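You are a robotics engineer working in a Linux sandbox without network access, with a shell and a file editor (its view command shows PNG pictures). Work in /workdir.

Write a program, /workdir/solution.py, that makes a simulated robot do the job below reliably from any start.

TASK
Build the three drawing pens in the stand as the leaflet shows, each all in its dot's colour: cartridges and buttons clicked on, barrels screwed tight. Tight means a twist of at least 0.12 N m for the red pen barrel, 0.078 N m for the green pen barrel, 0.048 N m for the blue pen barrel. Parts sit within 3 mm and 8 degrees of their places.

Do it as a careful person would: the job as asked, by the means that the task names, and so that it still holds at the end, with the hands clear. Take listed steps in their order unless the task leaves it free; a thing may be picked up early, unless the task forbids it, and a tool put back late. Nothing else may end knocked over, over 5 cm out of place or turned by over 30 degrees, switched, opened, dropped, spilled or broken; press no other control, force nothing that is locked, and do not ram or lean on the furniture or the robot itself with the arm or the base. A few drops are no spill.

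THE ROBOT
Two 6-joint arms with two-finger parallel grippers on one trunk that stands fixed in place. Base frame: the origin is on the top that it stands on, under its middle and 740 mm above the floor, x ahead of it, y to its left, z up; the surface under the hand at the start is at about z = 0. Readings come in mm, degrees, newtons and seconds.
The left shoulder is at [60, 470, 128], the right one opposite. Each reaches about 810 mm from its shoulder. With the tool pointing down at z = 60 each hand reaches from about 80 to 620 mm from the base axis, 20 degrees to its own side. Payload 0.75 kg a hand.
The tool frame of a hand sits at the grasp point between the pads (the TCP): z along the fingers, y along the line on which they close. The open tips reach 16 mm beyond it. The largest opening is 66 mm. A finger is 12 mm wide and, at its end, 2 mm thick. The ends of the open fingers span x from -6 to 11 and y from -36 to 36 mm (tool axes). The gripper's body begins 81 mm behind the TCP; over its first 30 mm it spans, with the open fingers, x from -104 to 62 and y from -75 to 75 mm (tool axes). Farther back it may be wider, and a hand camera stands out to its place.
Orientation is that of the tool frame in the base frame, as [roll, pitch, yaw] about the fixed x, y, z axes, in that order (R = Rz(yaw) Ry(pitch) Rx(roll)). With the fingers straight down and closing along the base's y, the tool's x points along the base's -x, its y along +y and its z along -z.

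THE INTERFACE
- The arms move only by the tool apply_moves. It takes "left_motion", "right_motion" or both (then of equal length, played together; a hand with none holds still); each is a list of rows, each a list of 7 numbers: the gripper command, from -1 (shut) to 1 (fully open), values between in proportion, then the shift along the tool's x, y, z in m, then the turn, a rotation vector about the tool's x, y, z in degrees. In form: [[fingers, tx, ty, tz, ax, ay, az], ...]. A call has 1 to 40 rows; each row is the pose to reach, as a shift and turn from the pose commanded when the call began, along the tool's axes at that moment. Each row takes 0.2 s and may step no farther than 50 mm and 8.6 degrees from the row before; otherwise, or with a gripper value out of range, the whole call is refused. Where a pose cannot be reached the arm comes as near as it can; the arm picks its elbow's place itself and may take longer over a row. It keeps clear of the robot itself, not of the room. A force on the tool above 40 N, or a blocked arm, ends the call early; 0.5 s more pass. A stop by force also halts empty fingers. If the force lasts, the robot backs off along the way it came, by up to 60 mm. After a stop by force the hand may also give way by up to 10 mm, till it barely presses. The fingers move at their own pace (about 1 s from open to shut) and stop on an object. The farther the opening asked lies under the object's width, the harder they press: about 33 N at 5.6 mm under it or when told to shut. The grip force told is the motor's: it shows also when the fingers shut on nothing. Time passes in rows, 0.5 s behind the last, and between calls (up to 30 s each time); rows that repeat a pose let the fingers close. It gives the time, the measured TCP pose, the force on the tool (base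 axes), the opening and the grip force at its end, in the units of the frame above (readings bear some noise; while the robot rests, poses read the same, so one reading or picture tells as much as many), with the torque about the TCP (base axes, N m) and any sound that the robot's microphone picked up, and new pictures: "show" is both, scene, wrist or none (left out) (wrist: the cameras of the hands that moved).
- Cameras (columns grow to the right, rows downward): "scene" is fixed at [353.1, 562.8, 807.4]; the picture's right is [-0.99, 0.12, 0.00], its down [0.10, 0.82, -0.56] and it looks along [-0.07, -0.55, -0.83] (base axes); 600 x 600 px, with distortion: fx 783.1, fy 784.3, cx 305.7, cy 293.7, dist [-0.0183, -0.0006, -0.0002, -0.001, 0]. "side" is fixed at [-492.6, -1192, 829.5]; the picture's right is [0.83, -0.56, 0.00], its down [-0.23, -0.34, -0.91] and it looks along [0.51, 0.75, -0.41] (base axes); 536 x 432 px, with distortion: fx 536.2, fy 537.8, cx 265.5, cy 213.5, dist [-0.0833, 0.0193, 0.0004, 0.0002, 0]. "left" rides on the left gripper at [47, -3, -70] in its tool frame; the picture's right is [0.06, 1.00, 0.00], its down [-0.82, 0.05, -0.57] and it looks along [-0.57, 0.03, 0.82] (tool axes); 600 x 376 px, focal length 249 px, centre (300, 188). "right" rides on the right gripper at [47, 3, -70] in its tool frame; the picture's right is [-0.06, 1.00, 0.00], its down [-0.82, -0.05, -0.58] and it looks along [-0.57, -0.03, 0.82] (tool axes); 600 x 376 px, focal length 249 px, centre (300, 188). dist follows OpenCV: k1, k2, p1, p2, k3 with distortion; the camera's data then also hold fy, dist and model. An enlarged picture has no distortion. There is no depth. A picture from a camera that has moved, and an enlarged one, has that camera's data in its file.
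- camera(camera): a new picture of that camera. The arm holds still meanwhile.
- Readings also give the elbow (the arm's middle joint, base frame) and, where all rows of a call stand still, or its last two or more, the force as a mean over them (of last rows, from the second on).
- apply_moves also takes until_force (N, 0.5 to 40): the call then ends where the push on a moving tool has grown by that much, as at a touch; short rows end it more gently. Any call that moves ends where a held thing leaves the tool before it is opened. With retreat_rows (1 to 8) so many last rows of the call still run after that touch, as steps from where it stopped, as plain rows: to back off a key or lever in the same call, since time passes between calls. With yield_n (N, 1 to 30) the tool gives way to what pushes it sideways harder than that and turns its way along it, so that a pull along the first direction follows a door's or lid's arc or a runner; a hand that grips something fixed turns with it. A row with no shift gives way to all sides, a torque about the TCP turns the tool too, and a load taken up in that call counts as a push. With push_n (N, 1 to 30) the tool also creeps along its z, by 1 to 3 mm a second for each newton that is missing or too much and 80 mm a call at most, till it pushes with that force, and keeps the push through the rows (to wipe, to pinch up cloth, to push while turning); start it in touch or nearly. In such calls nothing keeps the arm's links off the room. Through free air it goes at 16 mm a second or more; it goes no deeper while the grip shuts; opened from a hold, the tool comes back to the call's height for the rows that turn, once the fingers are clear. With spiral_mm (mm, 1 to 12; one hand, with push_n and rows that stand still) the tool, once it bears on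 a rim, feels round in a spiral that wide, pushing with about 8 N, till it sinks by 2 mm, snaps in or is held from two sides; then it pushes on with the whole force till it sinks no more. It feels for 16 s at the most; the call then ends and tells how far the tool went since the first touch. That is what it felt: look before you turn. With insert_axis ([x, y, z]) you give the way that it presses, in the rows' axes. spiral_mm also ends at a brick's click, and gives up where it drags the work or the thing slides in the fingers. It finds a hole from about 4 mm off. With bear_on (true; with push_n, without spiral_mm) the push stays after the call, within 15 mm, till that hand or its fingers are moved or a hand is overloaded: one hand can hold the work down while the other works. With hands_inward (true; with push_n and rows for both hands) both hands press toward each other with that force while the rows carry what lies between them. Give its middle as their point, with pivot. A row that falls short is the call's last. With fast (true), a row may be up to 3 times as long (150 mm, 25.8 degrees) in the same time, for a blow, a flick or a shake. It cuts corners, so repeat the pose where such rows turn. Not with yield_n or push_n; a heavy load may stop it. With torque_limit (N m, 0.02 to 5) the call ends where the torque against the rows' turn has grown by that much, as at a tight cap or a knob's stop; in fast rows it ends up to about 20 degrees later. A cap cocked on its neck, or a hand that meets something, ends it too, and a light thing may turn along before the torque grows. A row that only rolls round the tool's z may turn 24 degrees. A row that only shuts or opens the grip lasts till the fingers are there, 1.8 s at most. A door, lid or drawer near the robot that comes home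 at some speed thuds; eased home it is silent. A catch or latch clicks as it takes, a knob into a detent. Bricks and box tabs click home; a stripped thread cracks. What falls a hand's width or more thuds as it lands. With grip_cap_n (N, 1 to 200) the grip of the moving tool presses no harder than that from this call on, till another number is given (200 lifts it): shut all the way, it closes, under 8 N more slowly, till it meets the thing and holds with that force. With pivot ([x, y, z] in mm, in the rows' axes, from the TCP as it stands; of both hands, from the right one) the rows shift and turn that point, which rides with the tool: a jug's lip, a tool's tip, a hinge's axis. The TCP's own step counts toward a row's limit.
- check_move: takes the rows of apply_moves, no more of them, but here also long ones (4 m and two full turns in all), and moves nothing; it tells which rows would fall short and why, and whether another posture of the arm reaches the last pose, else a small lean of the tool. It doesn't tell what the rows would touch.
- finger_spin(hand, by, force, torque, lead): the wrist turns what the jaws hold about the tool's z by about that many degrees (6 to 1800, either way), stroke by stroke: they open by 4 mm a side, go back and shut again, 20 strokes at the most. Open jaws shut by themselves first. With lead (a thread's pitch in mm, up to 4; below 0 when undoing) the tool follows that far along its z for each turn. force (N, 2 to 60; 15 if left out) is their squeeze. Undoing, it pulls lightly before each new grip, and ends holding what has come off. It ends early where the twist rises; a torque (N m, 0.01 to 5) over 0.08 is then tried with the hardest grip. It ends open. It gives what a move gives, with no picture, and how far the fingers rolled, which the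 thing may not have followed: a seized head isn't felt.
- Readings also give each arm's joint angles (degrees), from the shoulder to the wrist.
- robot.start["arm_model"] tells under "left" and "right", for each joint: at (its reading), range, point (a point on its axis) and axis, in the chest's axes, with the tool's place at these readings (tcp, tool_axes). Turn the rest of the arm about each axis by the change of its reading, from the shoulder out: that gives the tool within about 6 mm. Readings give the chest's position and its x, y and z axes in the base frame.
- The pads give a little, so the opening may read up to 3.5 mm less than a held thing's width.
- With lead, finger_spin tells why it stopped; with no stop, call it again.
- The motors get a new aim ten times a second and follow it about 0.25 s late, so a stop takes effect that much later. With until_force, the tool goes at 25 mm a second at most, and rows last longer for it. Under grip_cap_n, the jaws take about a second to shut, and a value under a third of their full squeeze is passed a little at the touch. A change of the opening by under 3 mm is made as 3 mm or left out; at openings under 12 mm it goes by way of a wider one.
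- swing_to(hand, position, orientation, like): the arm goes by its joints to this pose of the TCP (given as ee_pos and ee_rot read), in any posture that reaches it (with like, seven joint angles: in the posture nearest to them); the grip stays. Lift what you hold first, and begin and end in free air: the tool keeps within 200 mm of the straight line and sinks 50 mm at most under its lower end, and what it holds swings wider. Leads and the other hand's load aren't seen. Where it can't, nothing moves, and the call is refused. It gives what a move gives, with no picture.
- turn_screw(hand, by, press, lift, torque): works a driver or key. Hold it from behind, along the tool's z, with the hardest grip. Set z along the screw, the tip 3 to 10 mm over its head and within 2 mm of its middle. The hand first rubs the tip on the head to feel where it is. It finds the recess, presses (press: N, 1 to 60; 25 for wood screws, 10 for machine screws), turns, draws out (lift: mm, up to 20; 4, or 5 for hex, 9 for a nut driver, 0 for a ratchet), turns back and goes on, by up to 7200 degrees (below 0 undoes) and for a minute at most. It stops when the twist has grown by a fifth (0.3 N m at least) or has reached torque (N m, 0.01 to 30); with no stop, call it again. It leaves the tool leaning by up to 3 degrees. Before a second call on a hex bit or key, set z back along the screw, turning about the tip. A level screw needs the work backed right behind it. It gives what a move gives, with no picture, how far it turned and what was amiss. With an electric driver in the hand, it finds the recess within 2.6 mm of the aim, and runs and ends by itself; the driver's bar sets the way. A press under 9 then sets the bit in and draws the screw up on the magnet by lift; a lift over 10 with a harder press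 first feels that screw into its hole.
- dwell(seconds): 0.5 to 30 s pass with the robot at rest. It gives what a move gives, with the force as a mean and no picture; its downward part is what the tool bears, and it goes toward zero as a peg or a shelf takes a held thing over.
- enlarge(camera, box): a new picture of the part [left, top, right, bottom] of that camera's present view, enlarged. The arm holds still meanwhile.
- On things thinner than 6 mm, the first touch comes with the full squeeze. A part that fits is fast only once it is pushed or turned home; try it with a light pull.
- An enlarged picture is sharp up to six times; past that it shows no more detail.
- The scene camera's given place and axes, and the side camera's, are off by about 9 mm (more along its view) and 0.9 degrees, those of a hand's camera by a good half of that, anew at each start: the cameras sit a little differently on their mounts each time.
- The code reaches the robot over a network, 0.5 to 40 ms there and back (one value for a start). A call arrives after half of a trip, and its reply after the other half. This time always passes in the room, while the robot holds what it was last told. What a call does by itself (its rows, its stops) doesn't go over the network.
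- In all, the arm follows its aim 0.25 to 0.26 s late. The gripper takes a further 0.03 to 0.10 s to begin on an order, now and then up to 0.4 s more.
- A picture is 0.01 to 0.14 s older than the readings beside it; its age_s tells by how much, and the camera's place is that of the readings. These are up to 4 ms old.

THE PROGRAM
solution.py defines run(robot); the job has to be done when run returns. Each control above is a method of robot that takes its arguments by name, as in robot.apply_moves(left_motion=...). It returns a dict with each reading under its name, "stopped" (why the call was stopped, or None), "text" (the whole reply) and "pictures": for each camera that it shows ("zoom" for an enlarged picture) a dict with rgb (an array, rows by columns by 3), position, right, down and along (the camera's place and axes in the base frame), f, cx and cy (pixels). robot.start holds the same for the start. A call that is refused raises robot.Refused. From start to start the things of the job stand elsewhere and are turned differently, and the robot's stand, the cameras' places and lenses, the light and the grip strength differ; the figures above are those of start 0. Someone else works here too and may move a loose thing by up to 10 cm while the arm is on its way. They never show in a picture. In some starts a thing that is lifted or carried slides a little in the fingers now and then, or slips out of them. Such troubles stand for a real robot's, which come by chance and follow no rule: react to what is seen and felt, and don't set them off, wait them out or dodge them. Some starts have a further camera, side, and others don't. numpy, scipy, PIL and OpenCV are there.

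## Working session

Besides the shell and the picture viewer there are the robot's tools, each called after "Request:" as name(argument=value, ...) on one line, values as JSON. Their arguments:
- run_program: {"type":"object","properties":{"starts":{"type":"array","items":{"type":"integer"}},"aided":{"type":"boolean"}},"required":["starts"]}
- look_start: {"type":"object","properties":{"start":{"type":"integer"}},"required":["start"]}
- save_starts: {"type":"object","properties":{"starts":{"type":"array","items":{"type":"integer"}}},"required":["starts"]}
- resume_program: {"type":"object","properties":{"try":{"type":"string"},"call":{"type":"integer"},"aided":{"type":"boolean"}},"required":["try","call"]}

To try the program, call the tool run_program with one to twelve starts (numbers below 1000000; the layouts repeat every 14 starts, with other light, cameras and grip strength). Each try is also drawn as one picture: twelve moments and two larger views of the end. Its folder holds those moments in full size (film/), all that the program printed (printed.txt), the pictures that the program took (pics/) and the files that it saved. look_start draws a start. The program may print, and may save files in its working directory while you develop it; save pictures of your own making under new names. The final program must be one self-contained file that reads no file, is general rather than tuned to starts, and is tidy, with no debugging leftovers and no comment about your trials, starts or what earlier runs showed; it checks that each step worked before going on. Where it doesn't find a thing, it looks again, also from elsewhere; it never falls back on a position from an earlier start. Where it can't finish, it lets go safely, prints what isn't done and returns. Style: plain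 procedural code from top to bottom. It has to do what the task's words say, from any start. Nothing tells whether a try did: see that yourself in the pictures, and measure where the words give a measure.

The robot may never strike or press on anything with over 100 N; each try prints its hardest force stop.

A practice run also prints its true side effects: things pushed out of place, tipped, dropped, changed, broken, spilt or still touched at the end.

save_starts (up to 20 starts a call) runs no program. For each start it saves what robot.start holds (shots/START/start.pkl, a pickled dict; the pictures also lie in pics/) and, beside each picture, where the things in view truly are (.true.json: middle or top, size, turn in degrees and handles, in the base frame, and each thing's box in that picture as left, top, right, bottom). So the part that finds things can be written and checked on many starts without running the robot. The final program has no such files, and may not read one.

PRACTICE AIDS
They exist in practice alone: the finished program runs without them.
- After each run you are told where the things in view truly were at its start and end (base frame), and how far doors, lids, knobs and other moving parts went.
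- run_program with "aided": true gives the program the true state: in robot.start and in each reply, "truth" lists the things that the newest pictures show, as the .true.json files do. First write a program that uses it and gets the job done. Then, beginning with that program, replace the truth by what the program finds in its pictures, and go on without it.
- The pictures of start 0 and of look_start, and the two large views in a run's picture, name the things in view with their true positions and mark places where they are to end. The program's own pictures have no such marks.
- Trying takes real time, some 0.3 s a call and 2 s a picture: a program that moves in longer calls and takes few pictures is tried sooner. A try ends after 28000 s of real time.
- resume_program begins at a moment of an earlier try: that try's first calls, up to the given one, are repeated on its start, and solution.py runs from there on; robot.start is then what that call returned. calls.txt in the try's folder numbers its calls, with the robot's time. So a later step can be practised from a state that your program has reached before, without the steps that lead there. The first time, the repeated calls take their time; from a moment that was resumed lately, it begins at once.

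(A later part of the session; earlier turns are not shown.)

Request:
run_program(starts=[152,153,154,155,156,157,158,159,160,161,162,163])

```text
start 152: the program ran to its end; ended at 1537 s after 793 calls; force stops 0; side effects: none; picture: runs/053_start152/film.png
truly, at the start (base frame, mm): red nib unit middle [490.0, 245.0, 20.0], turned 179.0 degrees; green nib unit middle [439.0, 18.0, 20.0], turned -167.0 degrees; blue nib unit middle [272.0, 64.0, 20.0], turned -41.0 degrees; red ink cartridge middle [395.0, 210.0, 40.0], turned -90.0 degrees; red pen barrel middle [395.0, -130.0, 55.0], turned -90.0 degrees; red end button middle [447.0, -295.0, 20.0], turned -47.0 degrees; green ink cartridge middle [395.0, 320.0, 40.0], turned -90.0 degrees; green pen barrel middle [395.0, -185.0, 55.0], turned -90.0 degrees; green end button middle [439.0, 108.0, 20.0], turned 3.0 degrees; blue ink cartridge middle [395.0, 265.0, 40.0], turned -90.0 degrees; blue pen barrel middle [395.0, -240.0, 55.0], turned -90.0 degrees; blue end button middle [477.0, -200.0, 20.0], turned 103.0 degrees; pen stand middle [345.0, 40.0, 30.0], turned -90.0 degrees; pen parts board middle [345.0, 40.0, 19.0], turned -90.0 degrees
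truly, at the end (base frame, mm): red nib unit middle [352.0, 101.0, 47.0], turned -152.0 degrees; green nib unit middle [352.0, 41.0, 47.0], turned 27.0 degrees; blue nib unit middle [352.0, -19.0, 47.0], turned -93.0 degrees; red ink cartridge middle [352.0, 101.0, 91.0], turned -102.0 degrees; red pen barrel middle [352.0, 101.0, 100.0], turned -178.0 degrees; red end button middle [352.0, 101.0, 141.0], turned 60.0 degrees; green ink cartridge middle [352.0, 41.0, 91.0], turned -122.0 degrees; green pen barrel middle [352.0, 41.0, 100.0], turned 38.0 degrees; green end button middle [352.0, 41.0, 141.0], turned 103.0 degrees; blue ink cartridge middle [352.0, -19.0, 91.0], turned 17.0 degrees; blue pen barrel middle [352.0, -19.0, 100.0], turned 57.0 degrees; blue end button middle [352.0, -19.0, 141.0], turned -177.0 degrees
the red barrel is not in its place
All three pens are built.

start 153: the program ran to its end; ended at 1537 s after 766 calls; force stops 0; side effects: none; picture: runs/053_start153/film.png
truly, at the start (base frame, mm): red nib unit middle [377.0, 169.0, 20.0], turned -31.0 degrees; green nib unit middle [278.0, -96.0, 20.0], turned -131.0 degrees; blue nib unit middle [205.0, 300.0, 20.0], turned 123.0 degrees; red ink cartridge middle [345.0, 210.0, 40.0], turned -90.0 degrees; red pen barrel middle [345.0, -130.0, 55.0], turned -90.0 degrees; red end button middle [147.0, -249.0, 20.0], turned 15.0 degrees; green ink cartridge middle [345.0, 320.0, 40.0], turned -90.0 degrees; green pen barrel middle [345.0, -185.0, 55.0], turned -90.0 degrees; green end button middle [403.0, -122.0, 20.0], turned -43.0 degrees; blue ink cartridge middle [345.0, 265.0, 40.0], turned -90.0 degrees; blue pen barrel middle [345.0, -240.0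, 55.0], turned -90.0 degrees; blue end button middle [250.0, -283.0, 20.0], turned -65.0 degrees; pen stand middle [295.0, 40.0, 30.0], turned -90.0 degrees; pen parts board middle [295.0, 40.0, 19.0], turned -90.0 degrees
truly, at the end (base frame, mm): red nib unit middle [302.0, 101.0, 47.0], turned -151.0 degrees; green nib unit middle [302.0, 40.0, 47.0], turned 29.0 degrees; blue nib unit middle [302.0, -19.0, 47.0], turned -32.0 degrees; red ink cartridge middle [302.0, 101.0, 92.0], turned -100.0 degrees; red pen barrel middle [302.0, 101.0, 100.0], turned 149.0 degrees; red end button middle [302.0, 101.0, 141.0], turned 165.0 degrees; green ink cartridge middle [302.0, 40.0, 91.0], turned -122.0 degrees; green pen barrel middle [302.0, 40.0, 100.0], turned 79.0 degrees; green end button middle [302.0, 40.0, 141.0], turned 100.0 degrees; blue ink cartridge middle [302.0, -19.0, 91.0], turned 126.0 degrees; blue pen barrel middle [302.0, -19.0, 100.0], turned 87.0 degrees; blue end button middle [302.0, -19.0, 141.0], turned -74.0 degrees
All three pens are built.

start 154: the program ran to its end; ended at 1483 s after 774 calls; force stops 0; side effects: none; picture: runs/053_start154/film.png
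truly, at the start (base frame, mm): red nib unit middle [450.0, 75.0, 20.0], turned 11.0 degrees; green nib unit middle [465.0, 19.0, 20.0], turned 137.0 degrees; blue nib unit middle [239.0, 184.0, 20.0], turned 83.0 degrees; red ink cartridge middle [395.0, 210.0, 40.0], turned -90.0 degrees; red pen barrel middle [395.0, -130.0, 55.0], turned -90.0 degrees; red end button middle [470.0, -221.0, 20.0], turned 113.0 degrees; green ink cartridge middle [395.0, 320.0, 40.0], turned -90.0 degrees; green pen barrel middle [395.0, -185.0, 55.0], turned -90.0 degrees; green end button middle [395.0, -101.0, 20.0], turned 107.0 degrees; blue ink cartridge middle [395.0, 265.0, 40.0], turned -90.0 degrees; blue pen barrel middle [395.0, -240.0, 55.0], turned -90.0 degrees; blue end button middle [432.0, -294.0, 20.0], turned 47.0 degrees; pen stand middle [345.0, 40.0, 30.0], turned -90.0 degrees; pen parts board middle [345.0, 40.0, 19.0], turned -90.0 degrees
truly, at the end (base frame, mm): red nib unit middle [353.0, 100.0, 47.0], turned -152.0 degrees; green nib unit middle [352.0, 40.0, 47.0], turned -153.0 degrees; blue nib unit middle [352.0, -20.0, 47.0], turned -33.0 degrees; red ink cartridge middle [352.0, 100.0, 92.0], turned -103.0 degrees; red pen barrel middle [353.0, 100.0, 100.0], turned 175.0 degrees; red end button middle [353.0, 100.0, 141.0], turned 54.0 degrees; green ink cartridge middle [352.0, 41.0, 91.0], turned -123.0 degrees; green pen barrel middle [352.0, 40.0, 100.0], turned 28.0 degrees; green end button middle [352.0, 40.0, 141.0], turned 70.0 degrees; blue ink cartridge middle [353.0, -19.0, 91.0], turned 17.0 degrees; blue pen barrel middle [352.0, -20.0, 100.0], turned 47.0 degrees; blue end button middle [352.0, -20.0, 141.0], turned 167.0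 degrees
All three pens are built.

start 155: the program ran to its end; ended at 1443 s after 736 calls; force stops 0; side effects: none; picture: runs/053_start155/film.png
truly, at the start (base frame, mm): red nib unit middle [389.0, 254.0, 20.0], turned -163.0 degrees; green nib unit middle [424.0, 36.0, 20.0], turned -122.0 degrees; blue nib unit middle [337.0, 396.0, 8.0], turned -124.0 degrees; red ink cartridge middle [345.0, 210.0, 40.0], turned -90.0 degrees; red pen barrel middle [345.0, -130.0, 55.0], turned -90.0 degrees; red end button middle [387.0, -243.0, 20.0], turned 93.0 degrees; green ink cartridge middle [345.0, 320.0, 40.0], turned -90.0 degrees; green pen barrel middle [345.0, -185.0, 55.0], turned -90.0 degrees; green end button middle [366.0, -34.0, 20.0], turned 45.0 degrees; blue ink cartridge middle [345.0, 265.0, 40.0], turned -90.0 degrees; blue pen barrel middle [345.0, -240.0, 55.0], turned -90.0 degrees; blue end button middle [205.0, -112.0, 20.0], turned 12.0 degrees; pen stand middle [295.0, 40.0, 30.0], turned -90.0 degrees; pen parts board middle [295.0, 40.0, 19.0], turned -90.0 degrees
truly, at the end (base frame, mm): red nib unit middle [303.0, 100.0, 47.0], turned -153.0 degrees; green nib unit middle [303.0, 40.0, 47.0], turned 27.0 degrees; blue nib unit middle [303.0, -20.0, 47.0], turned 87.0 degrees; red ink cartridge middle [303.0, 100.0, 91.0], turned -113.0 degrees; red pen barrel middle [303.0, 100.0, 100.0], turned 155.0 degrees; red end button middle [303.0, 100.0, 141.0], turned -105.0 degrees; green ink cartridge middle [303.0, 40.0, 91.0], turned -123.0 degrees; green pen barrel middle [303.0, 40.0, 100.0], turned 91.0 degrees; green end button middle [303.0, 40.0, 141.0], turned -64.0 degrees; blue ink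 cartridge middle [302.0, -20.0, 91.0], turned 126.0 degrees; blue pen barrel middle [303.0, -20.0, 100.0], turned -168.0 degrees; blue end button middle [303.0, -20.0, 141.0], turned 72.0 degrees
All three pens are built.

start 156: the program ran to its end; ended at 1511 s after 798 calls; force stops 0; side effects: none; picture: runs/053_start156/film.png
truly, at the start (base frame, mm): red nib unit middle [432.0, 145.0, 20.0], turned -61.0 degrees; green nib unit middle [444.0, -8.0, 20.0], turned -52.0 degrees; blue nib unit middle [358.0, 292.0, 20.0], turned -102.0 degrees; red ink cartridge middle [395.0, 210.0, 40.0], turned -90.0 degrees; red pen barrel middle [395.0, -130.0, 55.0], turned -90.0 degrees; red end button middle [438.0, -284.0, 20.0], turned -98.0 degrees; green ink cartridge middle [395.0, 320.0, 40.0], turned -90.0 degrees; green pen barrel middle [395.0, -185.0, 55.0], turned -90.0 degrees; green end button middle [448.0, -54.0, 20.0], turned -60.0 degrees; blue ink cartridge middle [395.0, 265.0, 40.0], turned -90.0 degrees; blue pen barrel middle [395.0, -240.0, 55.0], turned -90.0 degrees; blue end button middle [349.0, -242.0, 20.0], turned -50.0 degrees; pen stand middle [345.0, 40.0, 30.0], turned -90.0 degrees; pen parts board middle [345.0, 40.0, 19.0], turned -90.0 degrees
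truly, at the end (base frame, mm): red nib unit middle [353.0, 101.0, 47.0], turned -151.0 degrees; green nib unit middle [353.0, 41.0, 47.0], turned -92.0 degrees; blue nib unit middle [353.0, -19.0, 47.0], turned -33.0 degrees; red ink cartridge middle [353.0, 101.0, 92.0], turned -102.0 degrees; red pen barrel middle [353.0, 101.0, 100.0], turned -143.0 degrees; red end button middle [353.0, 101.0, 141.0], turned -157.0 degrees; green ink cartridge middle [353.0, 41.0, 91.0], turned -122.0 degrees; green pen barrel middle [353.0, 41.0, 100.0], turned -172.0 degrees; green end button middle [353.0, 41.0, 141.0], turned -80.0 degrees; blue ink cartridge middle [353.0, -19.0, 91.0], turned 106.0 degrees; blue pen barrel middle [353.0, -19.0, 100.0], turned 157.0 degrees; blue end button middle [353.0, -19.0, 141.0], turned -149.0 degrees
All three pens are built.

start 157: the program ran to its end; ended at 1389 s after 729 calls; force stops 0; side effects: none; picture: runs/053_start157/film.png
truly, at the start (base frame, mm): red nib unit middle [416.0, 100.0, 20.0], turned 135.0 degrees; green nib unit middle [339.0, 174.0, 20.0], turned 11.0 degrees; blue nib unit middle [222.0, 320.0, 20.0], turned 57.0 degrees; red ink cartridge middle [395.0, 210.0, 40.0], turned -90.0 degrees; red pen barrel middle [395.0, -130.0, 55.0], turned -90.0 degrees; red end button middle [413.0, -286.0, 20.0], turned 52.0 degrees; green ink cartridge middle [395.0, 320.0, 40.0], turned -90.0 degrees; green pen barrel middle [395.0, -185.0, 55.0], turned -90.0 degrees; green end button middle [337.0, -171.0, 20.0], turned -13.0 degrees; blue ink cartridge middle [395.0, 265.0, 40.0], turned -90.0 degrees; blue pen barrel middle [395.0, -240.0, 55.0], turned -90.0 degrees;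 blue end button middle [237.0, -260.0, 20.0], turned -31.0 degrees; pen stand middle [345.0, 40.0, 30.0], turned -90.0 degrees; pen parts board middle [345.0, 40.0, 19.0], turned -90.0 degrees; drawing pen set leaflet middle [619.0, 15.0, 133.0], turned -90.0 degrees
truly, at the end (base frame, mm): red nib unit middle [353.0, 100.0, 47.0], turned 27.0 degrees; green nib unit middle [353.0, 40.0, 47.0], turned 27.0 degrees; blue nib unit middle [352.0, -20.0, 47.0], turned -32.0 degrees; red ink cartridge middle [353.0, 100.0, 91.0], turned -114.0 degrees; red pen barrel middle [353.0, 100.0, 100.0], turned -146.0 degrees; red end button middle [353.0, 100.0, 141.0], turned -6.0 degrees; green ink cartridge middle [353.0, 40.0, 91.0], turned -123.0 degrees; green pen barrel middle [353.0, 40.0, 100.0], turned -168.0 degrees; green end button middle [353.0, 40.0, 141.0], turned -124.0 degrees; blue ink cartridge middle [352.0, -20.0, 91.0], turned 117.0 degrees; blue pen barrel middle [352.0, -20.0, 100.0], turned 147.0 degrees; blue end button middle [352.0, -20.0, 141.0], turned -140.0 degrees
All three pens are built.

start 158: the program ran to its end; ended at 1515 s after 799 calls; force stops 0; side effects: none; picture: runs/053_start158/film.png
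truly, at the start (base frame, mm): red nib unit middle [350.0, 223.0, 20.0], turned -5.0 degrees; green nib unit middle [424.0, 237.0, 20.0], turned -105.0 degrees; blue nib unit middle [363.0, 330.0, 20.0], turned 47.0 degrees; red ink cartridge middle [395.0, 210.0, 40.0], turned -90.0 degrees; red pen barrel middle [395.0, -130.0, 55.0], turned -90.0 degrees; red end button middle [236.0, -217.0, 20.0], turned 10.0 degrees; green ink cartridge middle [395.0, 320.0, 40.0], turned -90.0 degrees; green pen barrel middle [395.0, -185.0, 55.0], turned -90.0 degrees; green end button middle [412.0, 71.0, 20.0], turned 78.0 degrees; blue ink cartridge middle [395.0, 265.0, 40.0], turned -90.0 degrees; blue pen barrel middle [395.0, -240.0, 55.0], turned -90.0 degrees; blue end button middle [412.0, -289.0, 20.0], turned 96.0 degrees; pen stand middle [345.0, 40.0, 30.0], turned -90.0 degrees
truly, at the end (base frame, mm): red nib unit middle [353.0, 100.0, 47.0], turned -92.0 degrees; green nib unit middle [353.0, 40.0, 47.0], turned -153.0 degrees; blue nib unit middle [353.0, -20.0, 47.0], turned 27.0 degrees; red ink cartridge middle [353.0, 100.0, 91.0], turned -102.0 degrees; red pen barrel middle [353.0, 100.0, 100.0], turned 172.0 degrees; red end button middle [353.0, 100.0, 141.0], turned 150.0 degrees; green ink cartridge middle [353.0, 40.0, 91.0], turned -123.0 degrees; green pen barrel middle [353.0, 40.0, 100.0], turned 28.0 degrees; green end button middle [353.0, 40.0, 141.0], turned 128.0 degrees; blue ink cartridge middle [353.0, -20.0, 91.0], turned 18.0 degrees; blue pen barrel middle [353.0, -20.0, 100.0], turned 57.0 degrees; blue end button middle [353.0, -20.0, 141.0], turned -114.0 degrees
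All three pens are built.

start 159: the program ran to its end; ended at 1614 s after 883 calls; force stops 0; side effects: none; picture: runs/053_start159/film.png
truly, at the start (base frame, mm): red nib unit middle [388.0, 34.0, 20.0], turned -1.0 degrees; green nib unit middle [286.0, 217.0, 20.0], turned -142.0 degrees; blue nib unit middle [233.0, 356.0, 20.0], turned 148.0 degrees; red ink cartridge middle [345.0, 210.0, 40.0], turned -90.0 degrees; red pen barrel middle [345.0, -130.0, 55.0], turned -90.0 degrees; red end button middle [430.0, -255.0, 20.0], turned -173.0 degrees; green ink cartridge middle [345.0, 320.0, 40.0], turned -90.0 degrees; green pen barrel middle [345.0, -185.0, 55.0], turned -90.0 degrees; green end button middle [294.0, 166.0, 20.0], turned -116.0 degrees; blue ink cartridge middle [345.0, 265.0, 40.0], turned -90.0 degrees; blue pen barrel middle [345.0, -240.0, 55.0], turned -90.0 degrees; blue end button middle [397.0, -198.0, 20.0], turned -90.0 degrees; pen stand middle [295.0, 40.0, 30.0], turned -90.0 degrees; pen parts board middle [295.0, 40.0, 19.0], turned -90.0 degrees
truly, at the end (base frame, mm): red nib unit middle [303.0, 101.0, 47.0], turned -152.0 degrees; green nib unit middle [303.0, 41.0, 47.0], turned 28.0 degrees; blue nib unit middle [303.0, -19.0, 47.0], turned -33.0 degrees; red ink cartridge middle [303.0, 101.0, 91.0], turned -113.0 degrees; red pen barrel middle [303.0, 101.0, 100.0], turned 163.0 degrees; red end button middle [303.0, 101.0, 141.0], turned -52.0 degrees; green ink cartridge middle [303.0, 41.0, 91.0], turned -124.0 degrees; green pen barrel middle [303.0, 41.0, 100.0], turned -1.0 degrees; green end button middle [303.0, 41.0, 141.0], turned 119.0 degrees; blue ink cartridge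 middle [303.0, -19.0, 91.0], turned 135.0 degrees; blue pen barrel middle [303.0, -19.0, 100.0], turned 38.0 degrees; blue end button middle [303.0, -19.0, 141.0], turned 51.0 degrees
All three pens are built.

start 160: the program ran to its end; ended at 1494 s after 805 calls; force stops 0; side effects: none; picture: runs/053_start160/film.png
truly, at the start (base frame, mm): red nib unit middle [369.0, 179.0, 20.0], turned -32.0 degrees; green nib unit middle [305.0, 162.0, 26.0], turned 60.0 degrees; blue nib unit middle [218.0, 338.0, 20.0], turned -47.0 degrees; red ink cartridge middle [395.0, 210.0, 40.0], turned -90.0 degrees; red pen barrel middle [395.0, -130.0, 55.0], turned -90.0 degrees; red end button middle [422.0, -197.0, 20.0], turned -174.0 degrees; green ink cartridge middle [395.0, 320.0, 40.0], turned -90.0 degrees; green pen barrel middle [395.0, -185.0, 55.0], turned -90.0 degrees; green end button middle [464.0, -16.0, 20.0], turned 88.0 degrees; blue ink cartridge middle [395.0, 265.0, 40.0], turned -90.0 degrees; blue pen barrel middle [395.0, -240.0, 55.0], turned -90.0 degrees; blue end button middle [197.0, -26.0, 20.0], turned 155.0 degrees; pen stand middle [345.0, 40.0, 30.0], turned -90.0 degrees; pen parts board middle [345.0, 40.0, 19.0], turned -90.0 degrees
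truly, at the end (base frame, mm): red nib unit middle [353.0, 100.0, 47.0], turned -151.0 degrees; green nib unit middle [353.0, 40.0, 47.0], turned 29.0 degrees; blue nib unit middle [353.0, -20.0, 47.0], turned -33.0 degrees; red ink cartridge middle [353.0, 100.0, 91.0], turned -101.0 degrees; red pen barrel middle [353.0, 100.0, 100.0], turned -143.0 degrees; red end button middle [353.0, 100.0, 141.0], turned 86.0 degrees; green ink cartridge middle [353.0, 40.0, 91.0], turned -122.0 degrees; green pen barrel middle [353.0, 40.0, 100.0], turned -167.0 degrees; green end button middle [353.0, 40.0, 141.0], turned 100.0 degrees; blue ink cartridge middle [353.0, -20.0, 91.0], turned 27.0 degrees; blue pen barrel middle [353.0, -20.0, 100.0], turned 159.0 degrees; blue end button middle [353.0, -20.0, 141.0], turned 14.0 degrees
All three pens are built.

start 161: the program ran to its end; ended at 1445 s after 769 calls; force stops 0; side effects: none; picture: runs/053_start161/film.png
truly, at the start (base frame, mm): red nib unit middle [369.0, 263.0, 20.0], turned 113.0 degrees; green nib unit middle [357.0, 168.0, 20.0], turned -49.0 degrees; blue nib unit middle [222.0, 343.0, 20.0], turned -82.0 degrees; red ink cartridge middle [395.0, 210.0, 40.0], turned -90.0 degrees; red pen barrel middle [395.0, -130.0, 55.0], turned -90.0 degrees; red end button middle [206.0, -113.0, 20.0], turned 179.0 degrees; green ink cartridge middle [395.0, 320.0, 40.0], turned -90.0 degrees; green pen barrel middle [395.0, -185.0, 55.0], turned -90.0 degrees; green end button middle [436.0, 90.0, 20.0], turned -30.0 degrees; blue ink cartridge middle [395.0, 265.0, 40.0], turned -90.0 degrees; blue pen barrel middle [395.0, -240.0, 55.0], turned -90.0 degrees; blue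 end button middle [202.0, -160.0, 20.0], turned -157.0 degrees
truly, at the end (base frame, mm): red nib unit middle [353.0, 100.0, 47.0], turned -152.0 degrees; green nib unit middle [353.0, 41.0, 47.0], turned 28.0 degrees; blue nib unit middle [353.0, -20.0, 47.0], turned -33.0 degrees; red ink cartridge middle [353.0, 100.0, 92.0], turned -112.0 degrees; red pen barrel middle [353.0, 100.0, 100.0], turned -144.0 degrees; red end button middle [353.0, 100.0, 141.0], turned -131.0 degrees; green ink cartridge middle [353.0, 41.0, 91.0], turned -123.0 degrees; green pen barrel middle [353.0, 41.0, 100.0], turned 31.0 degrees; green end button middle [353.0, 41.0, 141.0], turned 61.0 degrees; blue ink cartridge middle [353.0, -20.0, 91.0], turned 107.0 degrees; blue pen barrel middle [353.0, -20.0, 100.0], turned 68.0 degrees; blue end button middle [353.0, -20.0, 141.0], turned -35.0 degrees
All three pens are built.

start 162: the program ran to its end; ended at 1489 s after 820 calls; force stops 0; side effects: none; picture: runs/053_start162/film.png
truly, at the start (base frame, mm): red nib unit middle [277.0, 109.0, 20.0], turned -87.0 degrees; green nib unit middle [461.0, 297.0, 20.0], turned -40.0 degrees; blue nib unit middle [196.0, 372.0, 20.0], turned -17.0 degrees; red ink cartridge middle [395.0, 260.0, 40.0], turned -90.0 degrees; red pen barrel middle [395.0, -80.0, 55.0], turned -90.0 degrees; red end button middle [209.0, -150.0, 20.0], turned 63.0 degrees; green ink cartridge middle [395.0, 370.0, 40.0], turned -90.0 degrees; green pen barrel middle [395.0, -135.0, 55.0], turned -90.0 degrees; green end button middle [493.0, 122.0, 20.0], turned 89.0 degrees; blue ink cartridge middle [395.0, 315.0, 40.0], turned -90.0 degrees; blue pen barrel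 middle [395.0, -190.0, 55.0], turned -90.0 degrees; blue end button middle [365.0, -264.0, 7.0], turned 179.0 degrees; pen stand middle [345.0, 90.0, 30.0], turned -90.0 degrees; pen parts board middle [345.0, 90.0, 19.0], turned -90.0 degrees
truly, at the end (base frame, mm): red nib unit middle [352.0, 151.0, 47.0], turned -93.0 degrees; green nib unit middle [352.0, 91.0, 47.0], turned -152.0 degrees; blue nib unit middle [352.0, 31.0, 47.0], turned -33.0 degrees; red ink cartridge middle [352.0, 151.0, 91.0], turned -114.0 degrees; red pen barrel middle [352.0, 151.0, 100.0], turned 25.0 degrees; red end button middle [352.0, 151.0, 141.0], turned -177.0 degrees; green ink cartridge middle [352.0, 91.0, 91.0], turned -121.0 degrees; green pen barrel middle [352.0, 91.0, 100.0], turned -148.0 degrees; green end button middle [352.0, 91.0, 141.0], turned -140.0 degrees; blue ink cartridge middle [352.0, 31.0, 91.0], turned -123.0 degrees; blue pen barrel middle [352.0, 31.0, 100.0], turned -173.0 degrees; blue end button middle [352.0, 31.0, 141.0], turned -81.0 degrees
All three pens are built.

start 163: the program ran to its end; ended at 1468 s after 758 calls; force stops 0; side effects: none; picture: runs/053_start163/film.png
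truly, at the start (base frame, mm): red nib unit middle [472.0, 93.0, 20.0], turned -20.0 degrees; green nib unit middle [410.0, 145.0, 20.0], turned -59.0 degrees; blue nib unit middle [256.0, 78.0, 20.0], turned 162.0 degrees; red ink cartridge middle [395.0, 210.0, 40.0], turned -90.0 degrees; red pen barrel middle [395.0, -130.0, 55.0], turned -90.0 degrees; red end button middle [385.0, -296.0, 20.0], turned 77.0 degrees; green ink cartridge middle [395.0, 320.0, 40.0], turned -90.0 degrees; green pen barrel middle [395.0, -185.0, 55.0], turned -90.0 degrees; green end button middle [284.0, -101.0, 20.0], turned 83.0 degrees; blue ink cartridge middle [395.0, 265.0, 40.0], turned -90.0 degrees; blue pen barrel middle [395.0, -240.0, 55.0], turned -90.0 degrees; blue end button middle [257.0, -228.0, 20.0], turned 161.0 degrees; pen stand middle [345.0, 40.0, 30.0], turned -90.0 degrees; pen parts board middle [345.0, 40.0, 19.0], turned -90.0 degrees; drawing pen set leaflet middle [614.0, 9.0, 133.0], turned -89.0 degrees
truly, at the end (base frame, mm): red nib unit middle [352.0, 100.0, 47.0], turned -152.0 degrees; green nib unit middle [352.0, 40.0, 47.0], turned -153.0 degrees; blue nib unit middle [352.0, -20.0, 47.0], turned -32.0 degrees; red ink cartridge middle [352.0, 100.0, 91.0], turned -112.0 degrees; red pen barrel middle [352.0, 100.0, 100.0], turned -141.0 degrees; red end button middle [352.0, 100.0, 141.0], turned 8.0 degrees; green ink cartridge middle [352.0, 40.0, 91.0], turned -122.0 degrees; green pen barrel middle [352.0, 40.0, 100.0], turned 36.0 degrees; green end button middle [352.0, 40.0, 141.0], turned -7.0 degrees; blue ink cartridge middle [352.0, -20.0, 91.0], turned 9.0 degrees; blue pen barrel middle [352.0, -20.0, 100.0], turned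 58.0 degrees; blue end button middle [352.0, -20.0, 141.0], turned -68.0 degrees
All three pens are built.
```

```bash
cd /workdir; cat sheet.py; ls runs/053_start152/film; ls runs/053_start152/pics | grep png | wc -l; ls runs/053_start152/pics | grep png | tr '\n' ' ' | cut -c1-6000; grep -il "thud\|crack" runs/053_*/* 2>/dev/null | head; sed -n 380,384p runs/053_start152/calls.txt
```

```text
import sys,glob,os
from PIL import Image, ImageDraw
d,lo,hi,out=sys.argv[1],int(sys.argv[2]),int(sys.argv[3]),sys.argv[4]
pat=sys.argv[5] if len(sys.argv)>5 else 'zoom'
fs=sorted([f for f in glob.glob(d+'/pics/*.png') if lo<=int(os.path.basename(f).split('_')[0])<=hi and any(p in f for p in pat.split(','))],key=lambda f:int(os.path.basename(f).split('_')[0]))
W,H,C=300,230,4
im=Image.new('RGB',(W*C,H*((len(fs)+C-1)//C)))
for i,f in enumerate(fs):
    a=Image.open(f); a.thumbnail((W,H)); im.paste(a,(W*(i%C),H*(i//C))); ImageDraw.Draw(im).text((W*(i%C)+3,H*(i//C)+3),os.path.basename(f),fill=(255,255,0))
im.save(out); print(len(fs))
00_0s.png
01_49s.png
02_104s.png
03_158s.png
04_240s.png
05_350s.png
06_552s.png
07_763s.png
08_943s.png
09_1108s.png
10_1378s.png
11_1537s.png
237
000_left.png 000_right.png 000_scene.png 000_side.png 003_zoom.png 006_left.png 011_left.png 017_left.png 020_left.png 023_left.png 028_left.png 031_left.png 033_left.png 037_left.png 039_left.png 043_left.png 048_right.png 053_right.png 057_right.png 061_right.png 063_right.png 069_right.png 071_right.png 074_right.png 079_right.png 080_zoom.png 081_zoom.png 082_zoom.png 083_zoom.png 084_zoom.png 085_zoom.png 086_zoom.png 091_left.png 092_zoom.png 096_right.png 097_zoom.png 098_zoom.png 103_left.png 104_zoom.png 105_zoom.png 110_right.png 114_left.png 115_zoom.png 118_left.png 119_zoom.png 136_left.png 137_zoom.png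 150_left.png 150_right.png 151_zoom.png 152_zoom.png 164_left.png 164_right.png 165_zoom.png 166_zoom.png 170_right.png 171_zoom.png 190_right.png 191_zoom.png 204_left.png 204_right.png 205_zoom.png 206_zoom.png 226_left.png 226_right.png 227_zoom.png 228_zoom.png 243_left.png 243_right.png 244_zoom.png 245_zoom.png 252_left.png 253_zoom.png 266_left.png 266_right.png 267_zoom.png 268_zoom.png 271_left.png 271_right.png 272_zoom.png 273_zoom.png 288_left.png 288_right.png 289_zoom.png 290_zoom.png 294_left.png 295_zoom.png 309_left.png 309_right.png 310_zoom.png 311_zoom.png 312_zoom.png 313_zoom.png 326_left.png 326_right.png 327_zoom.png 328_zoom.png 332_left.png 334_zoom.png 346_left.png 346_right.png 347_zoom.png 348_zoom.png 349_zoom.png 350_zoom.png 369_left.png 369_right.png 370_zoom.png 371_zoom.png 375_left.png 376_zoom.png 388_left.png 388_right.png 389_zoom.png 390_zoom.png 391_zoom.png 392_zoom.png 409_left.png 409_right.png 410_zoom.png 411_zoom.png 416_right.png 417_zoom.png 433_left.png 433_right.png 434_zoom.png 435_zoom.png 436_zoom.png 437_zoom.png 449_left.png 449_right.png 450_zoom.png 451_zoom.png 458_right.png 459_zoom.png 473_left.png 473_right.png 474_zoom.png 475_zoom.png 476_zoom.png 477_zoom.png 493_left.png 493_right.png 494_zoom.png 495_zoom.png 504_left.png 505_zoom.png 514_left.png 515_zoom.png 526_left.png 527_zoom.png 536_left.png 537_zoom.png 555_left.png 555_right.png 556_zoom.png 557_zoom.png 562_right.png 563_zoom.png 575_left.png 575_right.png 576_zoom.png 577_zoom.png 578_zoom.png 579_zoom.png 596_left.png 596_right.png 597_zoom.png 598_zoom.png 604_right.png 605_zoom.png 617_right.png 618_zoom.png 628_right.png 629_zoom.png 639_right.png 640_zoom.png 656_left.png 656_right.png 657_zoom.png 658_zoom.png 661_left.png 662_zoom.png 664_left.png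 665_zoom.png 668_left.png 668_right.png 669_zoom.png 670_zoom.png 676_left.png 677_zoom.png 690_left.png 691_zoom.png 702_left.png 703_zoom.png 714_left.png 715_zoom.png 738_left.png 738_right.png 739_zoom.png 740_zoom.png 743_right.png 744_zoom.png 759_left.png 759_right.png 760_zoom.png 761_zoom.png 762_zoom.png 763_zoom.png 772_left.png 772_right.png 773_zoom.png 774_zoom.png 779_left.png 780_zoom.png 797_left.png 797_right.png 798_zoom.png 799_zoom.png 800_zoom.png 801_zoom.png 810_left.png 810_right.png 811_zoom.png 812_zoom.png 815_right.png 816_zoom.png 828_left.png 828_right.png 829_zoom.png 830_zoom.png 831_zoom.png 832_zoom.png 844_left.png 844_right.png 845_zoom.png 846_zoom.png 
380 739.6 s apply_moves
381 741.0 s apply_moves
382 749.6 s apply_moves
383 754.1 s apply_moves
384 755.0 s apply_moves
```

View /workdir/runs/053_start152/film.png

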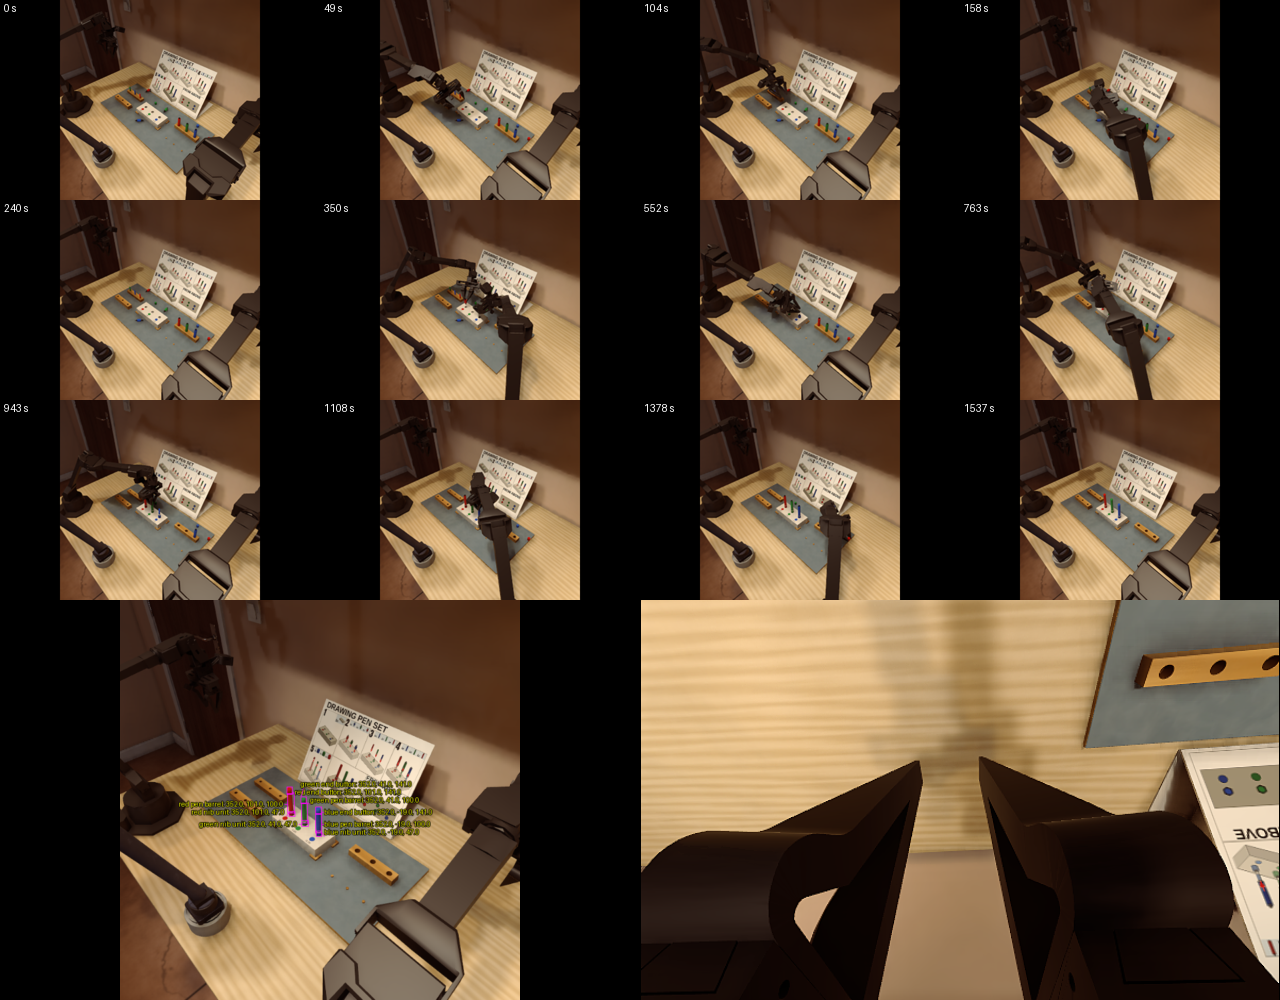

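```bash
cd /workdir; python3 - <<'E'
from PIL import Image, ImageDraw
d='runs/053_start152/pics/'
fs=['434_zoom','435_zoom','436_zoom','437_zoom','449_left','449_right','450_zoom','451_zoom','661_left','662_zoom','664_left','665_zoom','668_right','669_zoom','670_zoom','677_zoom']
W,H=375,235
im=Image.new('RGB',(W*4,H*4))
for i,f in enumerate(fs):
    a=Image.open(d+f+'.png').resize((W,H)); im.paste(a,(W*(i%4),H*(i//4))); ImageDraw.Draw(im).text((W*(i%4)+3,H*(i//4)+3),f,fill=(255,255,0))
im.save('v/a.png')
E
```

```text
(no output)
```

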